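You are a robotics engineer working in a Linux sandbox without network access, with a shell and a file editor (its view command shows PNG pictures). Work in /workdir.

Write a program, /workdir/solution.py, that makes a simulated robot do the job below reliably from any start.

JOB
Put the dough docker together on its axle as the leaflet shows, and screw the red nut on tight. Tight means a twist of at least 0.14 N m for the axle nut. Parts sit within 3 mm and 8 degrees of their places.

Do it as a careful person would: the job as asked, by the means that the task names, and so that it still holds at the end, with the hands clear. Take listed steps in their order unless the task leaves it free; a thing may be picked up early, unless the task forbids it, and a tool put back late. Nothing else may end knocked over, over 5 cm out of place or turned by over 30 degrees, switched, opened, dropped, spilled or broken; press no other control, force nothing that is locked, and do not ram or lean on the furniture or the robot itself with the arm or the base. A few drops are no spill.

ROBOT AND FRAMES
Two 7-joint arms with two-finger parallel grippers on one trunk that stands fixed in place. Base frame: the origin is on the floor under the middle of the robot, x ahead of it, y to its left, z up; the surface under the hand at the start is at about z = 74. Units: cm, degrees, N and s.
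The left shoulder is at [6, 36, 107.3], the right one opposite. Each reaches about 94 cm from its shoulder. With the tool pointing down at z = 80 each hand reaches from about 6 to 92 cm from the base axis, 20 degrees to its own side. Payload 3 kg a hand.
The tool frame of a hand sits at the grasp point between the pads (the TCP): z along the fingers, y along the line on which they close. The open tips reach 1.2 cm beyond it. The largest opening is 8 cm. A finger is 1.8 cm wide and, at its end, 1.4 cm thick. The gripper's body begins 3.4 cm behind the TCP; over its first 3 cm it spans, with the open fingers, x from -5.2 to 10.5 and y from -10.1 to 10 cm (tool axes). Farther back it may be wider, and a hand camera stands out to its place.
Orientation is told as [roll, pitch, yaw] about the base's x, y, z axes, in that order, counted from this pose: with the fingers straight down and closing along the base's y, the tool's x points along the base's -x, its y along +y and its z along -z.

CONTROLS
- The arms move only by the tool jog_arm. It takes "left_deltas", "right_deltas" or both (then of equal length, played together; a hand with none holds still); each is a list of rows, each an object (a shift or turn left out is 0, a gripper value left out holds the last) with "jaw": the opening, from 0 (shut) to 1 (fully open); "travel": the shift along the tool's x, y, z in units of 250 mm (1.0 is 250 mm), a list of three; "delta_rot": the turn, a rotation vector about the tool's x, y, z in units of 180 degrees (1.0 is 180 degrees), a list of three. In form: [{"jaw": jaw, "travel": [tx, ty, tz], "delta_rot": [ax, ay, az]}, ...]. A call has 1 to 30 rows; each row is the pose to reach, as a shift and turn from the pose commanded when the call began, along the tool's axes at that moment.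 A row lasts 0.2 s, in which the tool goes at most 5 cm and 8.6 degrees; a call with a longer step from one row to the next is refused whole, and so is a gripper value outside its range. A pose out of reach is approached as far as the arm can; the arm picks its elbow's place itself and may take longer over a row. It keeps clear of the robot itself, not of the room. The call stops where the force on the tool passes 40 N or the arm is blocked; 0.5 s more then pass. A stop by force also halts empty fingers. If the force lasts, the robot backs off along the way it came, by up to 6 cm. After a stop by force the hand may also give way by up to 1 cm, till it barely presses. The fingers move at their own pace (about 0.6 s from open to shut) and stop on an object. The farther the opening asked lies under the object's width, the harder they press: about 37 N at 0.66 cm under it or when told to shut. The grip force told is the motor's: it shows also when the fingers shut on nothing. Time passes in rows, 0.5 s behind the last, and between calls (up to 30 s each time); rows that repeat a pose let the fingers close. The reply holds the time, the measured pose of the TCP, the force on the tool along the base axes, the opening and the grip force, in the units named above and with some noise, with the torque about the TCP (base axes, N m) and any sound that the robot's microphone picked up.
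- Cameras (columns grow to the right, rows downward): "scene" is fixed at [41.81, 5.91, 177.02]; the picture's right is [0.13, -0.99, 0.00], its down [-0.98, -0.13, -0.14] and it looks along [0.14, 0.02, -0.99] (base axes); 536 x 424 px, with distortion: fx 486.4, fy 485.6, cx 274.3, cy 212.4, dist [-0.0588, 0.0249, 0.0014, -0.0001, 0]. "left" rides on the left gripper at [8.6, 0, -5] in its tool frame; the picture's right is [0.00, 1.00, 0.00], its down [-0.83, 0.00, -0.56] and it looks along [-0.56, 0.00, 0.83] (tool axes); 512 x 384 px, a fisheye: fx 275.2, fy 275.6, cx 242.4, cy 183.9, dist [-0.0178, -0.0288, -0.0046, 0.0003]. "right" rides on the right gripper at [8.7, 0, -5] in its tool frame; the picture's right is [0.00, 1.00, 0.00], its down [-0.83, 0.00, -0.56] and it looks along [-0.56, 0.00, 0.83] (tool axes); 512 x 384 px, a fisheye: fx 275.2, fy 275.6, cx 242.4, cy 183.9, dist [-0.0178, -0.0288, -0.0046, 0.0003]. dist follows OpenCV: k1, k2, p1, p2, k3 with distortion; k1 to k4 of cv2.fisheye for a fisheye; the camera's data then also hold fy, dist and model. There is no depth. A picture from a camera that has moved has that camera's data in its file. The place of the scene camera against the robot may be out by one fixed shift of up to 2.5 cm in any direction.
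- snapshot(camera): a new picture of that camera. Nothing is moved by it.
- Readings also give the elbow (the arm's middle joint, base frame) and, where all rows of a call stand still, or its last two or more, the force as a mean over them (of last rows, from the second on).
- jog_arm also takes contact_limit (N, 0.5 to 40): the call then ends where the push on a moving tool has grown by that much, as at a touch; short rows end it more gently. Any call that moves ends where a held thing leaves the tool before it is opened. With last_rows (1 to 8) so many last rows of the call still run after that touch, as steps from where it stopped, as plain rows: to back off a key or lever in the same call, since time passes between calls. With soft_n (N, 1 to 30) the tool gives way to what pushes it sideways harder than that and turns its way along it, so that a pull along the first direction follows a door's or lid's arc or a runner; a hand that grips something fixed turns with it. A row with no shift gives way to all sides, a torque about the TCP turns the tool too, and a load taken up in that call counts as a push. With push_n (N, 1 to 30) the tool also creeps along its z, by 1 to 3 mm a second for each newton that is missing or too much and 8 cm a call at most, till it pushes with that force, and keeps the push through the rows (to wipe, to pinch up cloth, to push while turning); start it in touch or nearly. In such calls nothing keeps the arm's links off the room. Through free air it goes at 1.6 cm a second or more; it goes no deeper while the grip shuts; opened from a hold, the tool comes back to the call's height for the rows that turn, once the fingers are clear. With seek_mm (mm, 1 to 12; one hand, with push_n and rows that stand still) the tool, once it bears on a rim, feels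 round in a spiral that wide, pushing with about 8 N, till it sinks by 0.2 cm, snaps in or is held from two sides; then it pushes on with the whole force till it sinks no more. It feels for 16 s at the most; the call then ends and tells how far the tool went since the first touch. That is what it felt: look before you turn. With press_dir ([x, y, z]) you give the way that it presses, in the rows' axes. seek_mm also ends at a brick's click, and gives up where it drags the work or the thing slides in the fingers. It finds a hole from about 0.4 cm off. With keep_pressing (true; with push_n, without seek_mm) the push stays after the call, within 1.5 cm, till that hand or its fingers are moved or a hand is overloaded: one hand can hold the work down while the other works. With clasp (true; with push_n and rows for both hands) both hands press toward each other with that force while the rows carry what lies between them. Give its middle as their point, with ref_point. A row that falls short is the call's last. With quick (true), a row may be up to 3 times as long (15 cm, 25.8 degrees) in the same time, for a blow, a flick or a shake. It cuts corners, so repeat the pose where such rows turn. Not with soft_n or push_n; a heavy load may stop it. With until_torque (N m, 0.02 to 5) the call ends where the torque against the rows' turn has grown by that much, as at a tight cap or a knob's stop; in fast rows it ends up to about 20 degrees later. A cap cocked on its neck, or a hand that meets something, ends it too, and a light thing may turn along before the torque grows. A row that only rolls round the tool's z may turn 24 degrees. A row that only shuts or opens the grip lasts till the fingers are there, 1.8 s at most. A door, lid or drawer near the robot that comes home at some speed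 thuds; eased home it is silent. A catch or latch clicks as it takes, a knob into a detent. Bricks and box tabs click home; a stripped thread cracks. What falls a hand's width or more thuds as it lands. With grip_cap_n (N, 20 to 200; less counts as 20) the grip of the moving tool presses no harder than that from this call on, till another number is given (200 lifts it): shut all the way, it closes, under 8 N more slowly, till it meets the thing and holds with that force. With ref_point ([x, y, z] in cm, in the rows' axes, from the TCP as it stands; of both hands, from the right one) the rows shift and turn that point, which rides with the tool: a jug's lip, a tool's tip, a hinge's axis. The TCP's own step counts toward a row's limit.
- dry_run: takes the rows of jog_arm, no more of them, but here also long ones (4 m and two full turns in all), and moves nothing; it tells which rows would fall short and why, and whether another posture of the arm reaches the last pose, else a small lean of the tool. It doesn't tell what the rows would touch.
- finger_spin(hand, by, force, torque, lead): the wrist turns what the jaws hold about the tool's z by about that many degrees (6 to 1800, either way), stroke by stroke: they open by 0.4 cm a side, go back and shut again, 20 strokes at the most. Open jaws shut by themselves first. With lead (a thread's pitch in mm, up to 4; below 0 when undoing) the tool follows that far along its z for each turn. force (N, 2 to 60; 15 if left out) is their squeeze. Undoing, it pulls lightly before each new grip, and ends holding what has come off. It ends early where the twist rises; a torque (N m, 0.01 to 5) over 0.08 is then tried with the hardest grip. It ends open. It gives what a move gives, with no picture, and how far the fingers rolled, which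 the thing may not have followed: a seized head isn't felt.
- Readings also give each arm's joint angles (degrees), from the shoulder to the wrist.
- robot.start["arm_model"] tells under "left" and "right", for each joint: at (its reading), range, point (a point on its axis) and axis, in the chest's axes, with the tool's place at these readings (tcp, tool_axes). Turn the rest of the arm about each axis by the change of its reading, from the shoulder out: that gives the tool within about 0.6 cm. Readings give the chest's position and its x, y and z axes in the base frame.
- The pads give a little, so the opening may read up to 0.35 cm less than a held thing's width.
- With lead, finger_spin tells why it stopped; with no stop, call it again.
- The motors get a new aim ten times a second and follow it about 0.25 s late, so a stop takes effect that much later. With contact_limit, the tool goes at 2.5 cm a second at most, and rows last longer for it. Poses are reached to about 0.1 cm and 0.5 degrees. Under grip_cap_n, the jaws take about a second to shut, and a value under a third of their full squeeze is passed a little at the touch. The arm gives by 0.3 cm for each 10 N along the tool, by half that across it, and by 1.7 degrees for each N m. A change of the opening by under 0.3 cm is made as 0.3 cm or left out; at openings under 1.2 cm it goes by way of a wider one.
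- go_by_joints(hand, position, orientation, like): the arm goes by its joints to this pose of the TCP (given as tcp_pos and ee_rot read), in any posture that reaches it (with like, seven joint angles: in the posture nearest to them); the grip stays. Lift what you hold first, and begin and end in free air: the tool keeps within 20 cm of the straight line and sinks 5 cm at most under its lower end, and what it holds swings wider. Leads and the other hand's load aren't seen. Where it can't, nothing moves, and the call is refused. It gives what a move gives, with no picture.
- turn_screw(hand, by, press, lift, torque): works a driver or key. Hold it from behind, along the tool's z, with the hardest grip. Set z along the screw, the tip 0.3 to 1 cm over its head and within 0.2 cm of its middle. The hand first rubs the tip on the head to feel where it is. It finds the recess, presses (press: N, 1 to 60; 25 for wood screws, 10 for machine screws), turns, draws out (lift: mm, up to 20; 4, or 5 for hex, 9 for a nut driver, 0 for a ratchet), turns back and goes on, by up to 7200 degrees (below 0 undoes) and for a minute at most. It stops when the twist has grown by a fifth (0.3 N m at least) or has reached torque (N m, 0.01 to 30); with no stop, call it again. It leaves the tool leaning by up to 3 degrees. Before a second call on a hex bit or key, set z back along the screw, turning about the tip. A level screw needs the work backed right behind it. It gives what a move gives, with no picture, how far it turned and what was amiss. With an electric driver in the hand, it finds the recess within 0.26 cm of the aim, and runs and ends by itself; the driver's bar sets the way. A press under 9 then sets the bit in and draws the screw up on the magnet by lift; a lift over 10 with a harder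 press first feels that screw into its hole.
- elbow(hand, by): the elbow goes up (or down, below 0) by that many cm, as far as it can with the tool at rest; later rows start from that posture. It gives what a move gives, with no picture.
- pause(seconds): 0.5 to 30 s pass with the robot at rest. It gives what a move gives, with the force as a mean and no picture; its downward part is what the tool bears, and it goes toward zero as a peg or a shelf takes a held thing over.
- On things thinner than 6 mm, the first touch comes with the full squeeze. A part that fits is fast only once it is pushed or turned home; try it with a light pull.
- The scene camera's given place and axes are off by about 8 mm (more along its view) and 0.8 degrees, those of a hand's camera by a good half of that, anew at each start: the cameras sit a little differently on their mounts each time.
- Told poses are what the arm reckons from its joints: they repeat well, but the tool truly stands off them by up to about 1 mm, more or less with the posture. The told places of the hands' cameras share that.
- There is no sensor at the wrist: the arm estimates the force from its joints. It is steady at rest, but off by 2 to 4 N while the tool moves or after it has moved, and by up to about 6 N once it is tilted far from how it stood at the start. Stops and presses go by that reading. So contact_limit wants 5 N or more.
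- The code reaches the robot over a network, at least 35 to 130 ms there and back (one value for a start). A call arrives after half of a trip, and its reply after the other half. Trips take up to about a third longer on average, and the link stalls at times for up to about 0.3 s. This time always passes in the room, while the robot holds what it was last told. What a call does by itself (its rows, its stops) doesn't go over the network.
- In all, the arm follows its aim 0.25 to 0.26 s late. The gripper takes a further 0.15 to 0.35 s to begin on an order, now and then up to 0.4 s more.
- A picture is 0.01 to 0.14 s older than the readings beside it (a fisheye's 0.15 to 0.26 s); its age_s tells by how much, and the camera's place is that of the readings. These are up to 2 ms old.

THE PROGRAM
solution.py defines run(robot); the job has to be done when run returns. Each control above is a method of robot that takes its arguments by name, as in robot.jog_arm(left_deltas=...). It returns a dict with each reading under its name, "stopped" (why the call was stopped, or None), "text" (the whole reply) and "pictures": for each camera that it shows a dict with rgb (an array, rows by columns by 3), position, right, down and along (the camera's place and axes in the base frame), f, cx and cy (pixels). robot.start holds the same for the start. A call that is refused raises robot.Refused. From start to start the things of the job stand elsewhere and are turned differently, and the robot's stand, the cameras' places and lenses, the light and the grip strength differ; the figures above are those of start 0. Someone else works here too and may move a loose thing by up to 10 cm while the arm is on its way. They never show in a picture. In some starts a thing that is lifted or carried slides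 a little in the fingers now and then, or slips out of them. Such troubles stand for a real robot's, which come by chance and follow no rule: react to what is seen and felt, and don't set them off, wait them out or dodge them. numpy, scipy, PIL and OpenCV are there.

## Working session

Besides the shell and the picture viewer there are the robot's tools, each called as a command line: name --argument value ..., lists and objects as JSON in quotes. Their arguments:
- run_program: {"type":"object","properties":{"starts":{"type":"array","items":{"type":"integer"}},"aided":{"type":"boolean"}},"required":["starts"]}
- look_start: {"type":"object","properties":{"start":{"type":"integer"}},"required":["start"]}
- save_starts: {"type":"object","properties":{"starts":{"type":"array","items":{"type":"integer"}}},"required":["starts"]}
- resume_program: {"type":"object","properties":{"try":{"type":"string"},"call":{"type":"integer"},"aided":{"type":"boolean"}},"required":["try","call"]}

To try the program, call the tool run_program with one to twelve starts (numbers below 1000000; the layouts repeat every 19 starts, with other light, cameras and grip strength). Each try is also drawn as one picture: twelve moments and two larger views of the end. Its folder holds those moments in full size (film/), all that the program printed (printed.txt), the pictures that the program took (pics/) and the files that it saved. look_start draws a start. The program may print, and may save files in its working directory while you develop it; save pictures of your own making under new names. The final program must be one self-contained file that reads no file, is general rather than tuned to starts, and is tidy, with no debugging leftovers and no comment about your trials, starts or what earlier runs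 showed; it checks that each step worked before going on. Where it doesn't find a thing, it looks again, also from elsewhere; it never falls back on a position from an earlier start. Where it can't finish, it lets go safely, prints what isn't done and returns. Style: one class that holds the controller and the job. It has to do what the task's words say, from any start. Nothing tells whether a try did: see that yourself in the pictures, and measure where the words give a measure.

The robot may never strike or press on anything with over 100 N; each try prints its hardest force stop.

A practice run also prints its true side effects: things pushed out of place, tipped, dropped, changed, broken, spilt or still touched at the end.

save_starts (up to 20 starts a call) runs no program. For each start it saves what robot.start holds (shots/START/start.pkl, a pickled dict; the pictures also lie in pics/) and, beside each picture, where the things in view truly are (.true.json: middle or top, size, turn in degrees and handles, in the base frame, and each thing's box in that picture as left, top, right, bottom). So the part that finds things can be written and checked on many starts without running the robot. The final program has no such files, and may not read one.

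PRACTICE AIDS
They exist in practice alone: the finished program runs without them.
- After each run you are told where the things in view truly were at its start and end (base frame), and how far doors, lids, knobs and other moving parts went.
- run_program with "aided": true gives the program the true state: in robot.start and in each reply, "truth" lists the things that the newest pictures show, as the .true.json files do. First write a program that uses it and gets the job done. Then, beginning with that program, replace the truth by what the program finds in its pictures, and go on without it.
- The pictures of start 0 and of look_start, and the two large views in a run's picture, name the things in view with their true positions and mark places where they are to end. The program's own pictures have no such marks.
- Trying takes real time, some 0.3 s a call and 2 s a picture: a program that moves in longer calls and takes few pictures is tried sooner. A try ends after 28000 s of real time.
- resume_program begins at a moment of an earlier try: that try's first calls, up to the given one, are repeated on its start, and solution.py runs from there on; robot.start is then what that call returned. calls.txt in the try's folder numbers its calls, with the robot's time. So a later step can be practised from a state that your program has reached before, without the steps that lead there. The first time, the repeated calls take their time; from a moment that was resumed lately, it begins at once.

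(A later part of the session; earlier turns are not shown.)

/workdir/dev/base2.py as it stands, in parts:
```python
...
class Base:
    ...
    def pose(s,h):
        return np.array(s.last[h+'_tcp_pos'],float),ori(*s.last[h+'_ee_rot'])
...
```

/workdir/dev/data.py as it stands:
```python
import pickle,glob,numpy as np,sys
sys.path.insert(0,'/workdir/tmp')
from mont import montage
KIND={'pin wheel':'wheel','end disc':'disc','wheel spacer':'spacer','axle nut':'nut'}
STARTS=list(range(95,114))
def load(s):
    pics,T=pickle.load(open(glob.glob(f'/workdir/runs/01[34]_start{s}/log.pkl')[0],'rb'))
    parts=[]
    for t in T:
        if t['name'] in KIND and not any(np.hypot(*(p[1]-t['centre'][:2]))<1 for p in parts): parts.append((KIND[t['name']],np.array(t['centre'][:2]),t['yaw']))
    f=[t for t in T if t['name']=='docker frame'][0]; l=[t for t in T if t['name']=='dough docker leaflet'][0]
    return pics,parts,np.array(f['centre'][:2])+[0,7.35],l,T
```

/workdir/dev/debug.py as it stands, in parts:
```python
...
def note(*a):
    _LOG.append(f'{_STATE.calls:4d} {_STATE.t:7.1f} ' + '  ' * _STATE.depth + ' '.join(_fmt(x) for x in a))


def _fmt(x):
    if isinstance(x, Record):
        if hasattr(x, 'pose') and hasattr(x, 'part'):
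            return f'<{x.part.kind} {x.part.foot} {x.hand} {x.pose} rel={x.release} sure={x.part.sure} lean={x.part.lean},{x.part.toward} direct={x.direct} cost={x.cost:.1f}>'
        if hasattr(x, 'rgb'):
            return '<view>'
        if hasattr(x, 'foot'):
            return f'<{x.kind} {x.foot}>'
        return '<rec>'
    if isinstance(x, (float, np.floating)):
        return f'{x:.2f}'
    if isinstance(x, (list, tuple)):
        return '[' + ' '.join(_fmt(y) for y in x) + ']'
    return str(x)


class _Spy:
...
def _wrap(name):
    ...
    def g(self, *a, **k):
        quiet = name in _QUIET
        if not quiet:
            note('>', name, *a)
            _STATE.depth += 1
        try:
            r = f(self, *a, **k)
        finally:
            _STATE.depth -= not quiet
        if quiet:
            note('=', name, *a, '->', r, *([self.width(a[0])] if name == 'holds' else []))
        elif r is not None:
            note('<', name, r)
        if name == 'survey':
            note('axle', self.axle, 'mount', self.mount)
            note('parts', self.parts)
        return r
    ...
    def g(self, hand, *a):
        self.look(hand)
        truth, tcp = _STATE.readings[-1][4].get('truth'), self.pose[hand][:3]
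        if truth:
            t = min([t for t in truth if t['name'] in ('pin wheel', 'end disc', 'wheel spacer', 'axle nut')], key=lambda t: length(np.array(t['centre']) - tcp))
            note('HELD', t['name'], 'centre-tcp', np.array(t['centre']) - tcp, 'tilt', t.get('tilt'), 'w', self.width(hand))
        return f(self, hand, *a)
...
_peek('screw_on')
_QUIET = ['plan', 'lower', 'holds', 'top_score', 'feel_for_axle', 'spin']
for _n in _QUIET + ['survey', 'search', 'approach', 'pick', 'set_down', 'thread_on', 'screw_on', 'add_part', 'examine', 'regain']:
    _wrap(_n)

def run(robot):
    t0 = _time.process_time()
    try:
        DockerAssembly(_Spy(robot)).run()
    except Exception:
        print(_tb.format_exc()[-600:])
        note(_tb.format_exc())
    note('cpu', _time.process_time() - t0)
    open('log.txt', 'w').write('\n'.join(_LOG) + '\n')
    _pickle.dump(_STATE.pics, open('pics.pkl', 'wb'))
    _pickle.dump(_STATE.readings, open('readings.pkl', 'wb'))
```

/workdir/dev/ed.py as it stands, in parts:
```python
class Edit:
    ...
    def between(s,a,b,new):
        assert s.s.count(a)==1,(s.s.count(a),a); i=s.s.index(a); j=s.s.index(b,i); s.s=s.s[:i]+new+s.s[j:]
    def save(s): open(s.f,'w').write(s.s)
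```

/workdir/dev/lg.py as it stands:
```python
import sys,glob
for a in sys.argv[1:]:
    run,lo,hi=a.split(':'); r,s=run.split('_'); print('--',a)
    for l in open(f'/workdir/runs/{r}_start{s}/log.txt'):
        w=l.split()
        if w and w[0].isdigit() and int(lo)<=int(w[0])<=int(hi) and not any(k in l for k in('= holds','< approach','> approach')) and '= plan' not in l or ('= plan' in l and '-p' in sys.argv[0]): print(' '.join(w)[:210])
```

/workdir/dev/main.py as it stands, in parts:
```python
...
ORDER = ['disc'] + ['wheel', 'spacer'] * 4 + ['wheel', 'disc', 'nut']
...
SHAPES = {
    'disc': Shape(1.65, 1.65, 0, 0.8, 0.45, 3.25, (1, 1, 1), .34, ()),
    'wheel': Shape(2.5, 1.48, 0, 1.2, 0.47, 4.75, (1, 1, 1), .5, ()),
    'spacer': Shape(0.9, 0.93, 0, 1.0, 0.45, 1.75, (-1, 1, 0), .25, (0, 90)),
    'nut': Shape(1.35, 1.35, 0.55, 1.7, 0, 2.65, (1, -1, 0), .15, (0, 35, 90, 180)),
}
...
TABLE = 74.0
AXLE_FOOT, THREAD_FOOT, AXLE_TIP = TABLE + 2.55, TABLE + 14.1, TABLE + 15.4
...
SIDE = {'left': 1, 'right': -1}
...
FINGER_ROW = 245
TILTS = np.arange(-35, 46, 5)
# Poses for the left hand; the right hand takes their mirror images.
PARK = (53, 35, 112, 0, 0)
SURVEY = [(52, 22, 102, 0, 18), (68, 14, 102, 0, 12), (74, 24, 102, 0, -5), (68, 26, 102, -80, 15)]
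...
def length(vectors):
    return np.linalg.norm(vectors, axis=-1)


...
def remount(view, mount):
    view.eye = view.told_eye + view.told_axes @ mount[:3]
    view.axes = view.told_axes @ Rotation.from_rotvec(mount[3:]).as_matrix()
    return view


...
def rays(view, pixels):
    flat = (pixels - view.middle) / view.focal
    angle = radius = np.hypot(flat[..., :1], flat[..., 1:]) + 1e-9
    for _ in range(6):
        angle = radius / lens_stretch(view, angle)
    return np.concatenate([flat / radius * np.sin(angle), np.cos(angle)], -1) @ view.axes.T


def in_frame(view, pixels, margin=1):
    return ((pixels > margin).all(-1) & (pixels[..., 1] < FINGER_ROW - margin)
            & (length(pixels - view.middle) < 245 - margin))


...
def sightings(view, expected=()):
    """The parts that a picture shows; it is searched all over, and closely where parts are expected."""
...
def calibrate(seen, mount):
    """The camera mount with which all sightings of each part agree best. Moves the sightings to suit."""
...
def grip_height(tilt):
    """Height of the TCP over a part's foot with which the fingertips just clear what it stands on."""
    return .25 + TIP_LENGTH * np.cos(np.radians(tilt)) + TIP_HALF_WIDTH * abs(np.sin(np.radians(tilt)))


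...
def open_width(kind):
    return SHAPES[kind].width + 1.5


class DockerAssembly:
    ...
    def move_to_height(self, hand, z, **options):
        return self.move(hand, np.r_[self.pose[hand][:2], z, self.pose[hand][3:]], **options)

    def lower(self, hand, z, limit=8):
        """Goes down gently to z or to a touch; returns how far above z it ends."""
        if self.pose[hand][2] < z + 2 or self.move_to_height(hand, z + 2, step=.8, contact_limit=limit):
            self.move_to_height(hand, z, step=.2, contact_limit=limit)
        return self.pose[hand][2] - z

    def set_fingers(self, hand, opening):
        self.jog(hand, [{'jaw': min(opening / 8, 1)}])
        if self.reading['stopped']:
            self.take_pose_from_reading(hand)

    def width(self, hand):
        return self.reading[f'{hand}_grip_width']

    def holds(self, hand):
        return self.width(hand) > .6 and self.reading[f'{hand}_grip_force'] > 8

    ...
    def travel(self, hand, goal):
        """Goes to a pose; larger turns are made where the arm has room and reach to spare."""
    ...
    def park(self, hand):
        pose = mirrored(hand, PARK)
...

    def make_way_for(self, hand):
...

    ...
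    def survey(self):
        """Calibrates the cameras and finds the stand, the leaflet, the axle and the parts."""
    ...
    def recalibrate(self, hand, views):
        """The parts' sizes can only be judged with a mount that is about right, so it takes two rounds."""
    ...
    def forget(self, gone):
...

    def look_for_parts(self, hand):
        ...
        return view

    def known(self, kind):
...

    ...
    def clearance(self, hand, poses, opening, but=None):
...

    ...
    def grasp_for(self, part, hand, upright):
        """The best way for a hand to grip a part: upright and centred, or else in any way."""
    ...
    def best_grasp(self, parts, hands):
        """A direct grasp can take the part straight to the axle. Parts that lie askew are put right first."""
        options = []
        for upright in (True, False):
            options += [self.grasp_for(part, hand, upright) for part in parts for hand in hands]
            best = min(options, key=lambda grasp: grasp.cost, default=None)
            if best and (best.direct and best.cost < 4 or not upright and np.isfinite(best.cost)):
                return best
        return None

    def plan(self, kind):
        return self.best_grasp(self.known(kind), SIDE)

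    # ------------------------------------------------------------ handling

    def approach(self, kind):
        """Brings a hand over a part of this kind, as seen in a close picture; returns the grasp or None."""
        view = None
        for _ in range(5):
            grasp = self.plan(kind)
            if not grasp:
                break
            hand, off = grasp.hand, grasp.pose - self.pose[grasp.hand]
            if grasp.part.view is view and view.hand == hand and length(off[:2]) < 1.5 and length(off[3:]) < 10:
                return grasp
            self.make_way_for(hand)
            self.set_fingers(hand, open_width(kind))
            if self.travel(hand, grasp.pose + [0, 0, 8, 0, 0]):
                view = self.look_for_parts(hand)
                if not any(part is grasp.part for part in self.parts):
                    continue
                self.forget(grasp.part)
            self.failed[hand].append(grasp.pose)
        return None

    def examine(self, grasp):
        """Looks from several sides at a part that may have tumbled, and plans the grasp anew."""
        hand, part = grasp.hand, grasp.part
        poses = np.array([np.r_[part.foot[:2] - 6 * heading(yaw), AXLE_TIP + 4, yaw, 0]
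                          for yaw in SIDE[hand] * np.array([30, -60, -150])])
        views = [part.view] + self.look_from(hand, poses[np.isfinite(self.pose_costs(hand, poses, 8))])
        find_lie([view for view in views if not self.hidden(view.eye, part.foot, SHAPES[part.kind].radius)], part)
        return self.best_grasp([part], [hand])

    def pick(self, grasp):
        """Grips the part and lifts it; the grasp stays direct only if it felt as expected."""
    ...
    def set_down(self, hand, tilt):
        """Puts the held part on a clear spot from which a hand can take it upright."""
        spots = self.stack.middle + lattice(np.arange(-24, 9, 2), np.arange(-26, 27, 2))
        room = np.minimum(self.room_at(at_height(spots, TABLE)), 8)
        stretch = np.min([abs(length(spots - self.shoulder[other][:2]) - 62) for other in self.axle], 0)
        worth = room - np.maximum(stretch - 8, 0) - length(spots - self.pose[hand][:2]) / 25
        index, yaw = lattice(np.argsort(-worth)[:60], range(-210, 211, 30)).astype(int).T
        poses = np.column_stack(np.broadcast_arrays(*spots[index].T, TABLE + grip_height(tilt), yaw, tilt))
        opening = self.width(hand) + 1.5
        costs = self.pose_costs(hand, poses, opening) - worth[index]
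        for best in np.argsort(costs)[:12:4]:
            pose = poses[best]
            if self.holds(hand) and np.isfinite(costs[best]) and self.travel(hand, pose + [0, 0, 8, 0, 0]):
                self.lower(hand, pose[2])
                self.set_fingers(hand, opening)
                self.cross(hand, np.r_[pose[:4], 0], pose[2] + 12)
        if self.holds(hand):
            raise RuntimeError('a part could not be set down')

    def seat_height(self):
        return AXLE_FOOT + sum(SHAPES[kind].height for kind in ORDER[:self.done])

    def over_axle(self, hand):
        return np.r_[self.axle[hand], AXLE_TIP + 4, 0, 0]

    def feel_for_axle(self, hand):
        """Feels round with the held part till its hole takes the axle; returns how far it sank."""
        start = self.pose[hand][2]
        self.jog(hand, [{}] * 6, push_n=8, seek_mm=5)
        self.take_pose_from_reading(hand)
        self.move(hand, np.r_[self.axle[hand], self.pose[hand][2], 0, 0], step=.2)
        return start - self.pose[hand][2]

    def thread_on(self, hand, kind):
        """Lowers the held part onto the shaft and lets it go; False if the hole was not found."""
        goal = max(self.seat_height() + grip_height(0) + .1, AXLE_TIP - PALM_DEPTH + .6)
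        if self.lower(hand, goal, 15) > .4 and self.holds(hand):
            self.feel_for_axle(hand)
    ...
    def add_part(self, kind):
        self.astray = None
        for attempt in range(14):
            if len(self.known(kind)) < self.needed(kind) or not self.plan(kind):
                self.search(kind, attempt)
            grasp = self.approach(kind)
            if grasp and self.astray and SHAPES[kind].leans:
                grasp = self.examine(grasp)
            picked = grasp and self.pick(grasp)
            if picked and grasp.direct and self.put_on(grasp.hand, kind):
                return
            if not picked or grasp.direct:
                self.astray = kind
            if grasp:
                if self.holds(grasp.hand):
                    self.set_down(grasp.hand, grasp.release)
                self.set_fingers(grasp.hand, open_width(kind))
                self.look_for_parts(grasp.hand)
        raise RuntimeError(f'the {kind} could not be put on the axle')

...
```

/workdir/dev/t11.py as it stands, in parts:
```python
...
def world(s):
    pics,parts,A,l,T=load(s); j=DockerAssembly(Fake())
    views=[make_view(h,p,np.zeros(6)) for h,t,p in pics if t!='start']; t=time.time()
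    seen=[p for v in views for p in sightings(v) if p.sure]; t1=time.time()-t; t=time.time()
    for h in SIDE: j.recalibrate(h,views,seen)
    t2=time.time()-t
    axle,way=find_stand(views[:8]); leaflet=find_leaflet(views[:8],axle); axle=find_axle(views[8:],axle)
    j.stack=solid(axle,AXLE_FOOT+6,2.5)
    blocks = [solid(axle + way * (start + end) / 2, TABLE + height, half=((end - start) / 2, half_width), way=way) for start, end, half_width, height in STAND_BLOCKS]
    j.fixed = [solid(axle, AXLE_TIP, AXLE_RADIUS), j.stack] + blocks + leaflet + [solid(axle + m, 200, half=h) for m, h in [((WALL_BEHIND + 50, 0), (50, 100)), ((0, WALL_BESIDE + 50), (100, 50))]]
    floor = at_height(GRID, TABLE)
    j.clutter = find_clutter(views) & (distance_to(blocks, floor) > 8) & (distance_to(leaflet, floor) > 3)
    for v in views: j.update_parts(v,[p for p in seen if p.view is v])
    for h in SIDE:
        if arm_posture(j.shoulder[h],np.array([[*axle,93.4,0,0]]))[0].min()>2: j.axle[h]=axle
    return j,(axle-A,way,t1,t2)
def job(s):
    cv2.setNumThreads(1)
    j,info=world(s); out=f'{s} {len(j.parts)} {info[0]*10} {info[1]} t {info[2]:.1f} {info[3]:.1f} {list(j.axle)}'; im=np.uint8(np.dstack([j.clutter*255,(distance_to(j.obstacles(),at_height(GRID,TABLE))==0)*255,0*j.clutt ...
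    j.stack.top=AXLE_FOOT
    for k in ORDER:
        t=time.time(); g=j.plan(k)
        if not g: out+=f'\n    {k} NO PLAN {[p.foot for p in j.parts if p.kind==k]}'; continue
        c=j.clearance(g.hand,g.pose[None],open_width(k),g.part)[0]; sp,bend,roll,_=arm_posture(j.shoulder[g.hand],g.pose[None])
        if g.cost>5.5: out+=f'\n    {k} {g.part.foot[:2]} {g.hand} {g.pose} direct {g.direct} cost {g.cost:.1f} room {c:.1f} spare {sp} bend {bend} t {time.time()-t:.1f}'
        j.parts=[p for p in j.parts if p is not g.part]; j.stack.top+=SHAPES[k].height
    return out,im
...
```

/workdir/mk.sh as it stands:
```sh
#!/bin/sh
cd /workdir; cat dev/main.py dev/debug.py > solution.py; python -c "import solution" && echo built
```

```bash
cd /workdir && export OMP_NUM_THREADS=1 OPENBLAS_NUM_THREADS=1 && python - <<'E'
import sys; sys.path.insert(0,'dev'); from ed import Edit; e=Edit()
e.between("    def plan(self, kind):","    def examine(self",'''    def plan(self, kind):
        return self.best_grasp(self.known(kind), SIDE)

    def shut_in(self):
        """The parts that will be hard to get at once the stack is high."""
        top, self.stack.top = self.stack.top, THREAD_FOOT
        parts = [part for part in self.parts if length(part.foot[:2] - self.stack.middle) < 18
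                 and all(self.grasp_for(part, hand, True).cost > EASY for hand in SIDE)]
        self.stack.top = top
        return parts

    # ------------------------------------------------------------ handling

    def approach(self, wanted):
        """Brings a hand over one of the parts that wanted() lists, as seen in a close picture; returns the grasp."""
        view = None
        for _ in range(5):
            grasp = self.best_grasp(wanted(), SIDE)
            if not grasp:
                break
            hand, off = grasp.hand, grasp.pose - self.pose[grasp.hand]
            if grasp.part.view is view and view.hand == hand and length(off[:2]) < 1.5 and length(off[3:]) < 10:
                return grasp
            self.make_way_for(hand)
            self.set_fingers(hand, open_width(grasp.part.kind))
            if self.travel(hand, grasp.pose + [0, 0, 8, 0, 0]):
                view = self.look_for_parts(hand)
                if not any(part is grasp.part for part in self.parts):
                    continue
                self.forget(grasp.part)
            self.failed[hand].append(grasp.pose)
        return None

''')
e.rep("best.cost < 4 or","best.cost < EASY or")
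e.rep("TILTS = np.arange(-35, 46, 5)\n","TILTS = np.arange(-35, 46, 5)\nEASY = 4  # the most that a grasp may cost and still count as easy\n")
e.rep("""        if self.holds(hand):
            raise RuntimeError('a part could not be set down')
""","""        if self.holds(hand):
            self.lower(hand, TABLE + grip_height(self.pose[hand][4]))
            self.set_fingers(hand, opening)
            self.move_to_height(hand, AXLE_TIP + 4)

    def put_aside(self, grasp):
        \"\"\"Sets the part down if the hand still has it, and looks at what lies below.\"\"\"
        if self.holds(grasp.hand):
            self.set_down(grasp.hand, grasp.release)
        self.set_fingers(grasp.hand, open_width(grasp.part.kind))
        self.look_for_parts(grasp.hand)

    def make_room(self):
        \"\"\"Moves the parts that the growing stack would shut in to open spots.\"\"\"
        for _ in range(6):
            grasp = self.approach(self.shut_in)
            if not grasp:
                break
            self.pick(grasp)
            self.put_aside(grasp)
""")
e.rep("grasp = self.approach(kind)","grasp = self.approach(lambda: self.known(kind))")
e.between("""                if self.holds(grasp.hand):
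                    self.set_down(grasp.hand, grasp.release)
                self.set_fingers(grasp.hand, open_width(kind))""","\n\ndef run(robot)",'''                self.put_aside(grasp)
        raise RuntimeError(f'the {kind} could not be put on the axle')

    def retire(self, hand):
        """Lets go safely of whatever the hand still holds, and takes the hand out of the way."""
        if self.holds(hand):
            if length(self.pose[hand][:3] - [*self.stack.middle, THREAD_FOOT]) < 2.5:
                self.set_fingers(hand, self.width(hand) + 1.5)
            else:
                self.set_down(hand, 0)
        self.park(hand)

    def run(self):
        try:
            self.survey()
            self.make_room()
            for kind in ORDER:
                self.add_part(kind)
                self.stack.top = self.seat_height() + SHAPES[kind].height
                self.done += 1
        except (RuntimeError, self.robot.Refused) as trouble:
            print(f'Stopped: {trouble}. Not done: {", ".join(ORDER[self.done:])}.')
        for hand in sorted(SIDE, key=lambda hand: self.pose[hand][2]):
            try:
                self.retire(hand)
            except self.robot.Refused as trouble:
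                print(f'The {hand} hand could not be taken away: {trouble}')
''')
e.save()
s=open('dev/debug.py').read()
s=s.replace("'examine', 'regain']","'examine', 'regain', 'make_room']").replace("    if isinstance(x, (float, np.floating)):","    if callable(x):\n        return ''\n    if isinstance(x, (float, np.floating)):")
s=s.replace("_QUIET = ['plan', ","_QUIET = ['best_grasp', ").replace("note('=', name, *a, '->'","note('=', name, *(() if name == 'best_grasp' else a), '->'")
open('dev/debug.py','w').write(s)
s=open('dev/t11.py').read()
s=s.replace("    for k in ORDER:\n","""    for _ in range(6):
        t=time.time(); g=j.best_grasp(j.shut_in(),SIDE)
        if not g: break
        c=j.clearance(g.hand,g.pose[None],open_width(g.part.kind),g.part)[0]
        out+=f'\\n    MOVE {g.part.kind} {g.part.foot[:2]} {g.hand} {g.pose} direct {g.direct} cost {g.cost:.1f} room {c:.1f} t {time.time()-t:.1f}'; j.forget(g.part)
    for k in ORDER:
        if not j.known(k): j.stack.top+=SHAPES[k].height; continue
""").replace("""    seen=[p for v in views for p in sightings(v) if p.sure]; t1=time.time()-t; t=time.time()
    for h in SIDE: j.recalibrate(h,views,seen)
""","""    seen=[p for v in views for p in sightings(v) if p.sure]; t1=time.time()-t; t=time.time()
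    for h in SIDE:
        j.mount[h]=calibrate([p for p in seen if p.view.hand==h],np.zeros(6))
    for v in views: remount(v,j.mount[v.hand])
""")
open('dev/t11.py','w').write(s)
E
sed -i "s/'= plan'/'= best_grasp'/g" dev/lg.py; ./mk.sh && cd dev && time python t11.py
```

```text
built
95 12 [-0.9 -1. ] [ 0. -1.] t 7.3 1.3 ['left', 'right']
    MOVE spacer [54.2 -7.1] left [  54.1   -7.2   75.7 -140.    30. ] direct False cost 6.4 room 1.1 t 4.6
96 13 [ 0.5 -1.2] [ 0. -1.] t 7.0 1.3 ['left', 'right']
    MOVE spacer [69.  -2.1] right [ 69.1  -2.1  75.7 180.  -20. ] direct False cost 6.5 room 1.0 t 4.0
97 12 [ 0.4 -0.3] [ 0. -1.] t 8.0 1.1 ['left', 'right']
    MOVE disc [84.2 13.5] left [ 84.2  13.5  75.6 -20.  -10. ] direct False cost 4.1 room 1.6 t 1.5
98 12 [ 1.1 -0.7] [ 0. -1.] t 7.5 1.0 ['left', 'right']
99 12 [ 1.2 -0.1] [ 0. -1.] t 6.8 1.5 ['left', 'right']
    MOVE spacer [80.2  5.7] left [ 80.2   5.8  75.5 -20.   -5. ] direct False cost 3.8 room 1.6 t 1.6
100 12 [-0.8  0.7] [ 0. -1.] t 8.0 1.1 ['left', 'right']
    MOVE wheel [85.5 -9.4] right [ 85.4  -9.4  75.7 182.2  20. ] direct False cost 5.1 room 1.4 t 5.2
    MOVE spacer [ 66.7 -12.9] right [ 66.6 -12.9  75.7   0.  -25. ] direct False cost 7.0 room 1.1 t 4.3
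    MOVE wheel [85.9 -1. ] right [ 85.8  -1.   75.7 199.3  30. ] direct False cost 8.2 room 1.1 t 0.7
101 12 [0.2 0.6] [ 0. -1.] t 10.3 1.5 ['left', 'right']
    MOVE spacer [69.8  5.8] left [69.8  5.8 75.5  0.   0. ] direct True cost 0.6 room 1.8 t 0.3
102 12 [-0.6 -0.5] [ 0. -1.] t 8.1 1.4 ['left', 'right']
    MOVE wheel [76.4  0.2] left [ 76.4   0.2  75.5 -32.1   0. ] direct True cost 3.7 room 0.9 t 0.2
    wheel [91.2 24.4] left [ 90.5  25.2  75.7 -48.2 -30. ] direct False cost 10.0 room 1.4 spare [0.5] bend [48.1] t 0.5
103 12 [-0.1  1.1] [ 0. -1.] t 7.8 1.4 ['left', 'right']
104 12 [ 0.5 -0.5] [ 0. -1.] t 8.4 1.0 ['left', 'right']
    MOVE nut [70.7 14.7] left [70.7 14.7 75.5  0.   0. ] direct True cost 0.6 room 1.7 t 0.1
105 12 [0.7 1.2] [ 0. -1.] t 7.5 1.3 ['left', 'right']
    MOVE disc [80.7 -2.3] right [ 80.6  -2.3  75.6 170.   15. ] direct False cost 4.7 room 2.4 t 1.5
106 12 [0.7 0.4] [ 0. -1.] t 7.3 1.6 ['left', 'right']
    MOVE spacer [77.5 -0.8] right [ 77.5  -0.8  75.5 200.    5. ] direct False cost 4.2 room 1.7 t 7.9
    MOVE nut [60.9 -0.5] left [ 60.9  -0.5  75.6 -30.  -10. ] direct False cost 4.4 room 1.3 t 5.6
    MOVE disc [80.5  6.8] left [  80.4    6.8   75.5 -170.     5. ] direct False cost 4.5 room 1.3 t 1.4
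107 12 [0.6 1. ] [ 0. -1.] t 8.3 0.9 ['left', 'right']
    MOVE nut [69.4 15.8] left [69.4 15.8 75.5  0.   0. ] direct True cost 0.8 room 1.6 t 0.2
    MOVE disc [71.2 -0.3] right [ 71.2  -0.3  75.5 150.    0. ] direct True cost 5.0 room 0.6 t 3.4
108 12 [0.9 0.6] [ 0. -1.] t 7.0 1.0 ['left', 'right']
    MOVE disc [71.3 -5.7] right [ 71.4  -5.7  75.6 180.  -15. ] direct False cost 4.8 room 1.4 t 13.2
    MOVE disc [57.3 -5.1] left [ 57.2  -5.1  75.7   0.  -30. ] direct False cost 6.5 room 1.2 t 6.0
    spacer [ 57.6 -11.8] right [ 57.5 -11.8  75.7  40.  -20. ] direct False cost 5.9 room 1.3 spare [27.5] bend [5.5] t 1.8
109 13 [ 0.  -0.7] [ 0. -1.] t 7.4 1.2 ['left', 'right']
110 12 [-0.7  0.5] [ 0. -1.] t 7.5 1.3 ['left', 'right']
    MOVE wheel [70.1 13.1] left [  70.1   13.1   75.5 -159.     0. ] direct True cost 0.9 room 1.5 t 0.3
    MOVE spacer [71.5  5.9] left [  71.5    5.9   75.5 -150.     0. ] direct True cost 3.4 room 0.8 t 0.2
111 12 [1.4 0. ] [ 0. -1.] t 7.9 0.9 ['left', 'right']
112 12 [ 0.7 -0.5] [ 0. -1.] t 7.8 1.2 ['left', 'right']
    MOVE spacer [67.8 -2.8] right [ 68.8  -2.8  75.7 180.  -20. ] direct False cost 11.6 room 0.6 t 4.6
113 12 [1.2 0. ] [ 0. -1.] t 7.8 0.9 ['left', 'right']
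    MOVE spacer [ 71.5 -13.7] right [ 71.5 -13.7  75.6 170.  -15. ] direct False cost 4.7 room 1.6 t 7.2
    MOVE spacer [70.5 -5.1] right [ 70.6  -5.1  75.6 170.  -15. ] direct False cost 4.7 room 1.5 t 4.0
real	3m35.543s
user	6m6.333s
sys	0m5.241s
```

run_program --starts '[96,100,197,201,202,203,205,207,208]' --aided true

```text
start 96: the program ran to its end; ended at 965 s after 576 calls; force stops 0; side effects: none; picture: runs/025_start96/film.png
truly, at the start (base frame, cm): end disc middle [43.6, -0.9, 74.4], turned -177.0 degrees; pin wheel middle [60.7, 32.3, 74.6], turned -173.0 degrees; wheel spacer middle [71.6, -17.0, 74.5], turned 122.0 degrees; pin wheel middle [65.8, 9.7, 74.6], turned 141.0 degrees; wheel spacer middle [68.9, -2.0, 74.5], turned 13.0 degrees; pin wheel middle [46.6, 14.2, 74.6], turned 87.0 degrees; wheel spacer middle [76.4, -9.2, 74.5], turned 68.0 degrees; pin wheel middle [50.7, -8.6, 74.6], turned -10.0 degrees; wheel spacer middle [57.1, -25.3, 74.5], turned -80.0 degrees; pin wheel middle [75.9, 7.1, 74.6], turned 2.0 degrees; end disc middle [63.8, 20.2, 74.4], turned 74.0 degrees; axle nut middle [54.5, 9.6, 74.9], turned -41.0 degrees; docker frame middle [63.3, -6.3, 82.8], turned -90.0 degrees; stone spring middle [55.3, -36.5, 74.8], turned -90.0 degrees; crank washer middle [62.3, -36.5, 74.2], turned -90.0 degrees; bed stone middle [55.3, -43.5, 74.8], turned -90.0 degrees
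truly, at the end (base frame, cm): end disc middle [63.3, 1.0, 87.7], turned 134.0 degrees; pin wheel middle [63.3, 1.0, 78.0], turned -155.0 degrees; pin wheel middle [63.3, 1.0, 86.7], turned 104.0 degrees; pin wheel middle [63.3, 1.0, 84.5], turned 136.0 degrees; pin wheel middle [63.3, 1.0, 80.2], turned -45.0 degrees; pin wheel middle [63.3, 1.0, 82.3], turned 15.0 degrees; end disc middle [63.3, 0.9, 77.0], turned 102.0 degrees; axle nut middle [63.3, 1.0, 89.1], turned -1.0 degrees; stone spring middle [55.3, -36.5, 74.8], turned -90.0 degrees; stone casing middle [63.8, -43.5, 76.6], turned -90.0 degrees; bed stone middle [55.3, -43.5, 74.8], turned -90.0 degrees; crank washer middle [62.3, -36.5, 74.2], turned -90.0 degrees; crank nut middle [70.3, -36.0, 74.9], turned -90.0 degrees; cork pad middle [55.3, -51.5, 74.4], turned -90.0 degrees; runner stone middle [63.3, -52.2, 75.0], turned -90.0 degrees; docker frame middle [63.3, -6.4, 82.8], turned -90.0 degrees

start 100: the program ran to its end; ended at 2710 s after 1884 calls; force stops 0; side effects: none; picture: runs/025_start100/film.png
truly, at the start (base frame, cm): end disc middle [64.7, 10.7, 74.4], turned -119.0 degrees; pin wheel middle [56.1, 12.3, 74.6], turned 84.0 degrees; wheel spacer middle [74.2, -29.2, 74.5], turned -83.0 degrees; pin wheel middle [69.8, 29.8, 74.6], turned 168.0 degrees; wheel spacer middle [64.8, -17.6, 74.5], turned 48.0 degrees; pin wheel middle [85.9, -1.0, 74.6], turned 65.0 degrees; wheel spacer middle [53.1, -12.3, 74.5], turned 4.0 degrees; pin wheel middle [85.2, 21.9, 74.6], turned 122.0 degrees; wheel spacer middle [66.8, -12.9, 74.5], turned 123.0 degrees; pin wheel middle [85.6, -9.4, 74.6], turned 77.0 degrees; end disc middle [61.9, -5.2, 74.4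], turned -143.0 degrees; axle nut middle [73.0, 12.5, 74.9], turned 122.0 degrees; docker frame middle [73.3, -6.4, 82.8], turned -90.0 degrees
truly, at the end (base frame, cm): end disc middle [73.3, 1.0, 77.0], turned -169.0 degrees; pin wheel middle [73.3, 1.0, 80.2], turned 101.0 degrees; wheel spacer middle [73.2, 1.0, 83.4], turned 1.0 degrees; pin wheel middle [73.3, 1.0, 78.0], turned -168.0 degrees; pin wheel middle [89.0, -1.8, 74.6], turned -7.0 degrees; pin wheel middle [73.2, 0.9, 84.5], turned 136.0 degrees; wheel spacer middle [73.2, 1.0, 85.6], turned -26.0 degrees; pin wheel middle [73.3, 1.0, 82.3], turned -79.0 degrees; end disc middle [61.9, -5.2, 74.4], turned -143.0 degrees; axle nut middle [73.0, 12.5, 74.9], turned 122.0 degrees; stone spring middle [65.3, -36.5, 74.8], turned -90.0 degrees; bed stone middle [65.3, -43.5, 74.8], turned -90.0 degrees; stone casing middle [73.8, -43.5, 76.6], turned -90.0 degrees; crank washer middle [72.3, -36.5, 74.2], turned -90.0 degrees; cork pad middle [65.3, -51.5, 74.4], turned -90.0 degrees
Stopped: the wheel could not be put on the axle. Not done: wheel, disc, nut.

start 197: the program ran to its end; ended at 992 s after 587 calls; force stops 0; side effects: none; picture: runs/025_start197/film.png
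truly, at the start (base frame, cm): end disc middle [49.8, 6.3, 74.4], turned -19.0 degrees; pin wheel middle [62.4, -17.3, 74.6], turned -101.0 degrees; wheel spacer middle [78.3, 9.7, 74.5], turned 144.0 degrees; pin wheel middle [91.3, 24.4, 74.6], turned -13.0 degrees; wheel spacer middle [50.3, -3.0, 74.5], turned -58.0 degrees; pin wheel middle [68.1, 24.2, 74.6], turned -147.0 degrees; wheel spacer middle [72.7, 8.0, 74.5], turned -162.0 degrees; pin wheel middle [69.3, 14.4, 74.6], turned -154.0 degrees; wheel spacer middle [76.0, -12.0, 74.5], turned 86.0 degrees; pin wheel middle [76.5, 0.2, 74.6], turned -138.0 degrees; end disc middle [51.6, 16.7, 74.4], turned -163.0 degrees; axle nut middle [74.2, -18.0, 74.9], turned -88.0 degrees; docker frame middle [63.3, -1.4, 82.8], turned -90.0 degrees; stone spring middle [55.3, -31.5, 74.8], turned -90.0 degrees; crank washer middle [62.3, -31.5, 74.2], turned -90.0 degrees
truly, at the end (base frame, cm): end disc middle [63.3, 6.0, 87.7], turned -68.0 degrees; pin wheel middle [63.3, 6.0, 80.2], turned -169.0 degrees; pin wheel middle [63.3, 6.0, 86.7], turned 46.0 degrees; pin wheel middle [63.3, 6.0, 78.0], turned -135.0 degrees; wheel spacer middle [63.3, 5.9, 85.6], turned -31.0 degrees; pin wheel middle [63.3, 5.9, 82.3], turned -167.0 degrees; pin wheel middle [63.3, 5.9, 84.5], turned -104.0 degrees; end disc middle [63.3, 6.0, 77.0], turned -130.0 degrees; axle nut middle [63.3, 6.0, 89.1], turned -108.0 degrees; stone casing middle [63.8, -38.5, 76.6], turned -90.0 degrees; stone spring middle [55.3, -31.5, 74.8], turned -90.0 degrees; bed stone middle [55.3, -38.5, 74.8], turned -90.0 degrees; crank washer middle [62.3, -31.5, 74.2], turned -90.0 degrees; cork pad middle [55.3, -46.5, 74.4], turned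 -90.0 degrees; runner stone middle [63.3, -47.2, 75.0], turned -90.0 degrees; crank nut middle [70.3, -31.0, 74.9], turned -90.0 degrees

start 201: the program ran to its end; ended at 1370 s after 808 calls; force stops 0; side effects: none; picture: runs/025_start201/film.png
truly, at the start (base frame, cm): end disc middle [78.5, -25.7, 74.4], turned 105.0 degrees; pin wheel middle [76.1, 34.6, 74.6], turned 89.0 degrees; wheel spacer middle [52.2, -2.6, 74.5], turned 132.0 degrees; pin wheel middle [51.5, 4.4, 74.6], turned 51.0 degrees; wheel spacer middle [76.6, -12.1, 74.5], turned 42.0 degrees; pin wheel middle [57.7, -14.6, 74.6], turned 82.0 degrees; wheel spacer middle [77.5, -0.7, 74.5], turned -88.0 degrees; pin wheel middle [65.8, 28.7, 74.6], turned -82.0 degrees; wheel spacer middle [61.0, 11.9, 74.5], turned 92.0 degrees; pin wheel middle [73.2, 21.0, 74.6], turned 162.0 degrees; end disc middle [80.4, 6.8, 74.4], turned -162.0 degrees; axle nut middle [60.8, -0.5, 74.9], turned 96.0 degrees; docker frame middle [68.3, -1.4, 82.8], turned -90.0 degrees; stone spring middle [60.3, -31.5, 74.8], turned -90.0 degrees; crank washer middle [67.3, -31.5, 74.2], turned -90.0 degrees; bed stone middle [60.3, -38.5, 74.8], turned -90.0 degrees
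truly, at the end (base frame, cm): end disc middle [68.3, 6.0, 87.7], turned 10.0 degrees; pin wheel middle [68.3, 5.9, 80.2], turned 104.0 degrees; pin wheel middle [68.3, 5.9, 82.3], turned 101.0 degrees; pin wheel middle [68.3, 6.0, 78.0], turned 45.0 degrees; pin wheel middle [68.3, 5.9, 84.5], turned -76.0 degrees; pin wheel middle [68.3, 6.0, 86.7], turned -105.0 degrees; end disc middle [68.3, 5.9, 77.0], turned 47.0 degrees; axle nut middle [68.3, 6.0, 89.1], turned 119.0 degrees; stone spring middle [60.3, -31.5, 74.8], turned -90.0 degrees; bed stone middle [60.3, -38.5, 74.8], turned -90.0 degrees; stone casing middle [68.8, -38.5, 76.6], turned -90.0 degrees; cork pad middle [60.3, -46.5, 74.4], turned -90.0 degrees; crank washer middle [67.3, -31.5, 74.2], turned -90.0 degrees; runner stone middle [68.3, -47.2, 75.0], turned -90.0 degrees; crank nut middle [75.3, -31.0, 74.9], turned -90.0 degrees

start 202: the program ran to its end; ended at 1157 s after 661 calls; force stops 0; side effects: none; picture: runs/025_start202/film.png
truly, at the start (base frame, cm): end disc middle [59.3, 35.9, 74.4], turned -1.0 degrees; pin wheel middle [45.5, 19.5, 74.6], turned -144.0 degrees; wheel spacer middle [44.4, 2.4, 74.5], turned -124.0 degrees; pin wheel middle [77.4, 16.0, 74.6], turned -153.0 degrees; wheel spacer middle [67.4, -16.1, 74.5], turned 48.0 degrees; pin wheel middle [55.6, -5.5, 74.6], turned -73.0 degrees; wheel spacer middle [68.2, -9.9, 74.5], turned -57.0 degrees; pin wheel middle [70.1, 28.8, 74.6], turned -6.0 degrees; wheel spacer middle [73.1, -5.4, 74.5], turned -95.0 degrees; pin wheel middle [59.4, 23.0, 74.6], turned -139.0 degrees; end disc middle [71.1, -0.3, 74.4], turned 2.0 degrees; axle nut middle [69.4, 15.8, 74.9],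 turned -35.0 degrees; docker frame middle [63.3, 3.6, 82.8], turned -90.0 degrees; crank nut middle [70.3, -26.0, 74.9], turned -90.0 degrees; dough docker leaflet middle [93.7, 7.0, 87.3], turned -90.0 degrees; crank washer middle [62.3, -26.5, 74.2], turned -90.0 degrees
truly, at the end (base frame, cm): end disc middle [63.3, 11.0, 87.7], turned -3.0 degrees; pin wheel middle [63.3, 10.9, 84.5], turned -104.0 degrees; wheel spacer middle [63.3, 10.9, 83.4], turned -114.0 degrees; pin wheel middle [63.3, 10.9, 80.2], turned -135.0 degrees; wheel spacer middle [63.3, 10.9, 85.6], turned 95.0 degrees; pin wheel middle [63.3, 10.9, 86.7], turned -136.0 degrees; pin wheel middle [63.3, 10.9, 78.0], turned 15.0 degrees; pin wheel middle [63.3, 10.9, 82.3], turned -104.0 degrees; end disc middle [63.3, 10.9, 77.0], turned -147.0 degrees; axle nut middle [63.3, 11.0, 89.1], turned -25.0 degrees; stone casing middle [63.8, -33.5, 76.6], turned -90.0 degrees; bed stone middle [55.3, -33.5, 74.8], turned -90.0 degrees; stone spring middle [55.3, -26.5, 74.8], turned -90.0 degrees; cork pad middle [55.3, -41.5, 74.4], turned -90.0 degrees; runner stone middle [63.3, -42.2, 75.0], turned -90.0 degrees; crank washer middle [62.3, -26.5, 74.2], turned -90.0 degrees

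start 203: the program ran to its end; ended at 1241 s after 712 calls; force stops 6, the hardest at 54 N; side effects: none; picture: runs/025_start203/film.png
truly, at the start (base frame, cm): end disc middle [57.2, -5.1, 74.4], turned -72.0 degrees; pin wheel middle [49.0, -20.4, 74.6], turned 21.0 degrees; wheel spacer middle [73.7, -12.0, 74.5], turned 47.0 degrees; pin wheel middle [64.6, 22.1, 74.6], turned -112.0 degrees; wheel spacer middle [55.7, -16.7, 74.5], turned -155.0 degrees; pin wheel middle [47.1, 7.9, 74.6], turned 177.0 degrees; wheel spacer middle [57.5, -11.8, 74.5], turned 15.0 degrees; pin wheel middle [72.7, 37.1, 74.6], turned 38.0 degrees; wheel spacer middle [76.0, 12.0, 74.5], turned -138.0 degrees; pin wheel middle [51.0, -0.7, 74.6], turned -86.0 degrees; end disc middle [71.3, -5.7, 74.4], turned 36.0 degrees; axle nut middle [69.8, -19.8, 74.9], turned -80.0 degrees; stone spring middle [55.3, -31.5, 74.8], turned -90.0 degrees; stone casing middle [63.8, -38.5, 76.6], turned -90.0 degrees; bed stone middle [55.3, -38.5, 74.8], turned -90.0 degrees; crank washer middle [62.3, -31.5, 74.2], turned -90.0 degrees
truly, at the end (base frame, cm): end disc middle [63.2, 6.0, 87.7], turned -159.0 degrees; pin wheel middle [63.3, 6.0, 86.7], turned -83.0 degrees; wheel spacer middle [63.3, 6.0, 83.4], turned 26.0 degrees; pin wheel middle [63.3, 6.0, 82.3], turned -75.0 degrees; pin wheel middle [63.3, 6.0, 80.2], turned -135.0 degrees; wheel spacer middle [63.3, 6.0, 85.6], turned 7.0 degrees; pin wheel middle [63.3, 6.0, 78.0], turned 45.0 degrees; pin wheel middle [63.3, 6.0, 84.5], turned -106.0 degrees; end disc middle [63.2, 6.0, 77.0], turned 35.0 degrees; axle nut middle [63.3, 6.0, 89.1], turned -140.0 degrees; stone casing middle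 [63.8, -38.5, 76.6], turned -90.0 degrees; stone spring middle [55.3, -31.5, 74.8], turned -90.0 degrees; bed stone middle [55.3, -38.5, 74.8], turned -90.0 degrees; crank washer middle [62.3, -31.5, 74.2], turned -90.0 degrees; cork pad middle [55.3, -46.5, 74.4], turned -90.0 degrees; runner stone middle [63.3, -47.2, 75.0], turned -90.0 degrees

start 205: the program ran to its end; ended at 1022 s after 611 calls; force stops 0; side effects: none; picture: runs/025_start205/film.png
truly, at the start (base frame, cm): end disc middle [74.3, -3.0, 74.4], turned -42.0 degrees; pin wheel middle [70.1, 13.1, 74.6], turned 126.0 degrees; wheel spacer middle [56.7, 21.5, 74.5], turned 39.0 degrees; pin wheel middle [65.4, 44.3, 74.6], turned 5.0 degrees; wheel spacer middle [45.5, -11.7, 74.5], turned 96.0 degrees; pin wheel middle [36.7, 20.0, 74.6], turned 173.0 degrees; wheel spacer middle [53.6, 2.4, 74.5], turned 89.0 degrees; pin wheel middle [58.4, 32.4, 74.6], turned -96.0 degrees; wheel spacer middle [71.5, 5.9, 74.5], turned 35.0 degrees; pin wheel middle [71.1, 25.3, 74.6], turned -102.0 degrees; end disc middle [51.4, 19.6, 74.4], turned -15.0 degrees; axle nut middle [45.5, -4.9, 74.9], turned 166.0 degrees; docker frame middle [63.3, 3.6, 82.8], turned -90.0 degrees; dough docker leaflet middle [90.7, -2.1, 87.3], turned -85.0 degrees; crank nut middle [70.3, -26.0, 74.9], turned -90.0 degrees; crank washer middle [62.3, -26.5, 74.2], turned -90.0 degrees
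truly, at the end (base frame, cm): end disc middle [63.3, 11.0, 87.7], turned -74.0 degrees; pin wheel middle [63.3, 11.0, 78.0], turned -166.0 degrees; pin wheel middle [63.3, 11.0, 84.5], turned 15.0 degrees; pin wheel middle [63.3, 11.0, 86.7], turned -135.0 degrees; wheel spacer middle [63.3, 11.0, 83.4], turned 71.0 degrees; pin wheel middle [63.3, 10.9, 80.2], turned -75.0 degrees; wheel spacer middle [63.3, 11.0, 85.6], turned -145.0 degrees; pin wheel middle [63.3, 11.0, 82.3], turned -75.0 degrees; end disc middle [63.3, 11.0, 77.0], turned 16.0 degrees; axle nut middle [63.3, 11.0, 89.1], turned 115.0 degrees; stone casing middle [63.8, -33.5, 76.6], turned -90.0 degrees; bed stone middle [55.3, -33.5, 74.8], turned -90.0 degrees; cork pad middle [55.3, -41.5, 74.4], turned -90.0 degrees; stone spring middle [55.3, -26.5, 74.8], turned -90.0 degrees; runner stone middle [63.3, -42.2, 75.0], turned -90.0 degrees; crank washer middle [62.3, -26.5, 74.2], turned -90.0 degrees

start 207: the program ran to its end; ended at 970 s after 587 calls; force stops 0; side effects: none; picture: runs/025_start207/film.png
truly, at the start (base frame, cm): end disc middle [65.3, 17.8, 74.4], turned -137.0 degrees; pin wheel middle [62.6, 26.0, 74.6], turned 105.0 degrees; wheel spacer middle [54.7, 1.9, 74.5], turned 11.0 degrees; pin wheel middle [35.1, 10.9, 74.6], turned -175.0 degrees; wheel spacer middle [67.7, -2.8, 74.5], turned -4.0 degrees; pin wheel middle [53.9, 23.9, 74.6], turned 171.0 degrees; wheel spacer middle [44.0, 4.0, 74.5], turned -158.0 degrees; pin wheel middle [60.9, 36.4, 74.6], turned -38.0 degrees; wheel spacer middle [68.5, -17.1, 74.5], turned 34.0 degrees; pin wheel middle [75.0, 31.5, 74.6], turned 154.0 degrees; end disc middle [74.4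, -12.6, 74.4], turned -73.0 degrees; axle nut middle [76.0, 3.4, 74.9], turned 40.0 degrees; docker frame middle [63.3, -1.4, 82.8], turned -90.0 degrees; dough docker leaflet middle [92.7, -1.6, 87.3], turned -91.0 degrees; crank nut middle [70.3, -31.0, 74.9], turned -90.0 degrees
truly, at the end (base frame, cm): end disc middle [63.3, 6.0, 87.7], turned -81.0 degrees; pin wheel middle [63.3, 5.9, 84.5], turned 135.0 degrees; wheel spacer middle [63.2, 6.0, 85.6], turned 11.0 degrees; pin wheel middle [63.2, 6.0, 82.3], turned 105.0 degrees; pin wheel middle [63.3, 5.9, 78.0], turned -167.0 degrees; pin wheel middle [63.3, 6.0, 86.7], turned -14.0 degrees; pin wheel middle [63.3, 5.9, 80.2], turned 164.0 degrees; end disc middle [63.3, 5.9, 77.0], turned -92.0 degrees; axle nut middle [63.3, 6.0, 89.1], turned 82.0 degrees; stone casing middle [63.8, -38.5, 76.6], turned -90.0 degrees; stone spring middle [55.3, -31.5, 74.8], turned -90.0 degrees; bed stone middle [55.3, -38.5, 74.8], turned -90.0 degrees; crank washer middle [62.3, -31.5, 74.2], turned -90.0 degrees; cork pad middle [55.3, -46.5, 74.4], turned -90.0 degrees; runner stone middle [63.3, -47.2, 75.0], turned -90.0 degrees; crank nut middle [70.3, -31.0, 74.9], turned -90.0 degrees

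start 208: the program ran to its end; ended at 1028 s after 623 calls; force stops 0; side effects: none; picture: runs/025_start208/film.png
truly, at the start (base frame, cm): end disc middle [54.4, 0.1, 74.4], turned 132.0 degrees; pin wheel middle [56.5, -21.2, 74.6], turned -96.0 degrees; wheel spacer middle [71.4, -13.7, 74.5], turned 50.0 degrees; pin wheel middle [46.3, 6.0, 74.6], turned 177.0 degrees; wheel spacer middle [70.5, -5.1, 74.5], turned 156.0 degrees; pin wheel middle [69.5, 19.0, 74.6], turned -169.0 degrees; wheel spacer middle [47.2, -10.2, 74.5], turned -66.0 degrees; pin wheel middle [56.5, 24.3, 74.6], turned 160.0 degrees; wheel spacer middle [49.7, -26.8, 74.5], turned 45.0 degrees; pin wheel middle [77.1, 8.2, 74.6], turned 141.0 degrees; end disc middle [77.8, 23.5, 74.4], turned 151.0 degrees; axle nut middle [52.3, -12.8, 74.9], turned 21.0 degrees; docker frame middle [63.3, -6.3, 82.8], turned -90.0 degrees; stone spring middle [55.3, -36.5, 74.8], turned -90.0 degrees; crank washer middle [62.3, -36.5, 74.2], turned -90.0 degrees; bed stone middle [55.3, -43.5, 74.8], turned -90.0 degrees
truly, at the end (base frame, cm): end disc middle [63.3, 1.0, 87.7], turned 132.0 degrees; pin wheel middle [63.3, 1.0, 84.5], turned -135.0 degrees; wheel spacer middle [63.3, 1.0, 85.6], turned -171.0 degrees; pin wheel middle [63.3, 1.0, 78.0], turned -137.0 degrees; wheel spacer middle [63.3, 1.0, 83.4], turned 79.0 degrees; pin wheel middle [63.3, 1.0, 80.2], turned -135.0 degrees; pin wheel middle [63.3, 1.0, 82.3], turned -167.0 degrees; pin wheel middle [63.3, 1.0, 86.7], turned 135.0 degrees; end disc middle [63.3, 1.0, 77.0], turned 171.0 degrees; axle nut middle [63.3, 1.0, 89.1], turned -19.0 degrees; stone spring middle [55.3, -36.5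, 74.8], turned -90.0 degrees; stone casing middle [63.8, -43.5, 76.6], turned -90.0 degrees; bed stone middle [55.3, -43.5, 74.8], turned -90.0 degrees; crank washer middle [62.3, -36.5, 74.2], turned -90.0 degrees; crank nut middle [70.3, -36.0, 74.9], turned -90.0 degrees; cork pad middle [55.3, -51.5, 74.4], turned -90.0 degrees
```

```bash
cd /workdir && python dev/sum.py 025
```

```text
96 calls 576 t 965 cpu 94.58 wall-elbow 13.7 F 9 top 0.97 spin 720 720 679! 2! | sd; 11@549 seek 0.20  
100 calls 1884 t 2710 cpu 361.45 wall-elbow 13.5 F 6 top 0.95 spin  | sd; 2@319 search; 2@358 exam 0.0; sd; sd; 8@775 exam 0.0; sd; 8@840 exam 0.0; 9@880 miss; 9@883 search; 9@962 search; 9@1037 search; 9@1116 search; 9@1190 search; 9@1267 search; 9@1347 search; 9@1423 search; 9@1500 search; 9@1574 search; 9@1650 search; 9@1726 search; 9@1804 search  Stopped: the wheel could not be put on the axle. Not done: wheel, disc, nut.
197 calls 587 t 992 cpu 90.76 wall-elbow 16.6 F 9 top 0.93 spin 720 720 674! 2! | sd; 6@374 seek 3.53; sd; 9@464 touch 0.26; 11@558 seek 0.00  
201 calls 808 t 1369 cpu 145.58 wall-elbow 18.8 F 13 top 0.09 spin 720 720 675! 2! | sd; sd; sd; 0@237 miss; 9@554 miss; 9@557 search; 9@605 SLIP z=94.93; 9@624 regain False; sd; sd; 10@699 SLIP z=85.18; sd; 11@780 seek 0.50  
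202 calls 661 t 1157 cpu 111.00 wall-elbow 23.6 F 17 top 0.96 spin 720 720 675! 2! | sd; sd; 2@270 miss; 2@273 search; 2@321 exam 0.0; 11@632 seek 0.00  
203 calls 712 t 1241 cpu 169.39 wall-elbow 18.9 F 20 top 0.89 spin 720 720 674! 2! | sd; 0@199 seek 3.53; 8@432 search; 8@470 exam 0.0; sd; 8@518 exam 0.0; 10@580 go_by_joints right stopped (right hand): the force on the tool passed its limit at 49 N (the readings are from after the stop) pos [62.22 -53.07 86.86; 10@581 right row 1 (right hand): the force on the tool passed its limit at 54 N (the readings are from after the stop) pos [62.62 -53.19 86.78] w 4.68 {}; 10@588 right row 1 (right hand): the force on the tool passed its limit at 41 N (the readings are from after the stop) pos [62.37 -53.05 86.83] w 4.68 {}; 10@590 right row 1 (right hand): the force on the tool passed its limit at 40 N (the readings are from after the stop) pos [62.78 -52.98 86.39] w 4.79 {}; 10@598 go_by_joints right stopped (right hand): the force on the tool passed its limit at 54 N (the readings are from after the stop) pos [62.23 -53.20 86.90; 10@601 right row 1 (right hand): the force on the tool passed its limit at 49 N (the readings are from after the stop) pos [62.40 -53.40 86.77] w 4.75 {}; sd; 11@682 seek 0.04  
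205 calls 611 t 1022 cpu 85.33 wall-elbow 22.1 F 12 top 0.94 spin 720 720 679! 2! | sd; 11@581 seek 0.35  
207 calls 587 t 970 cpu 91.91 wall-elbow 18.4 F 11 top 0.94 spin 720 720 720 2! | sd; 6@350 miss; 6@353 search; 6@396 exam 0.0; 11@560 seek 0.02  
208 calls 623 t 1028 cpu 109.33 wall-elbow 13.6 F 12 top 0.94 spin 720 720 679! 18! | sd; sd; 3@311 miss; 11@595 seek 0.04  
```

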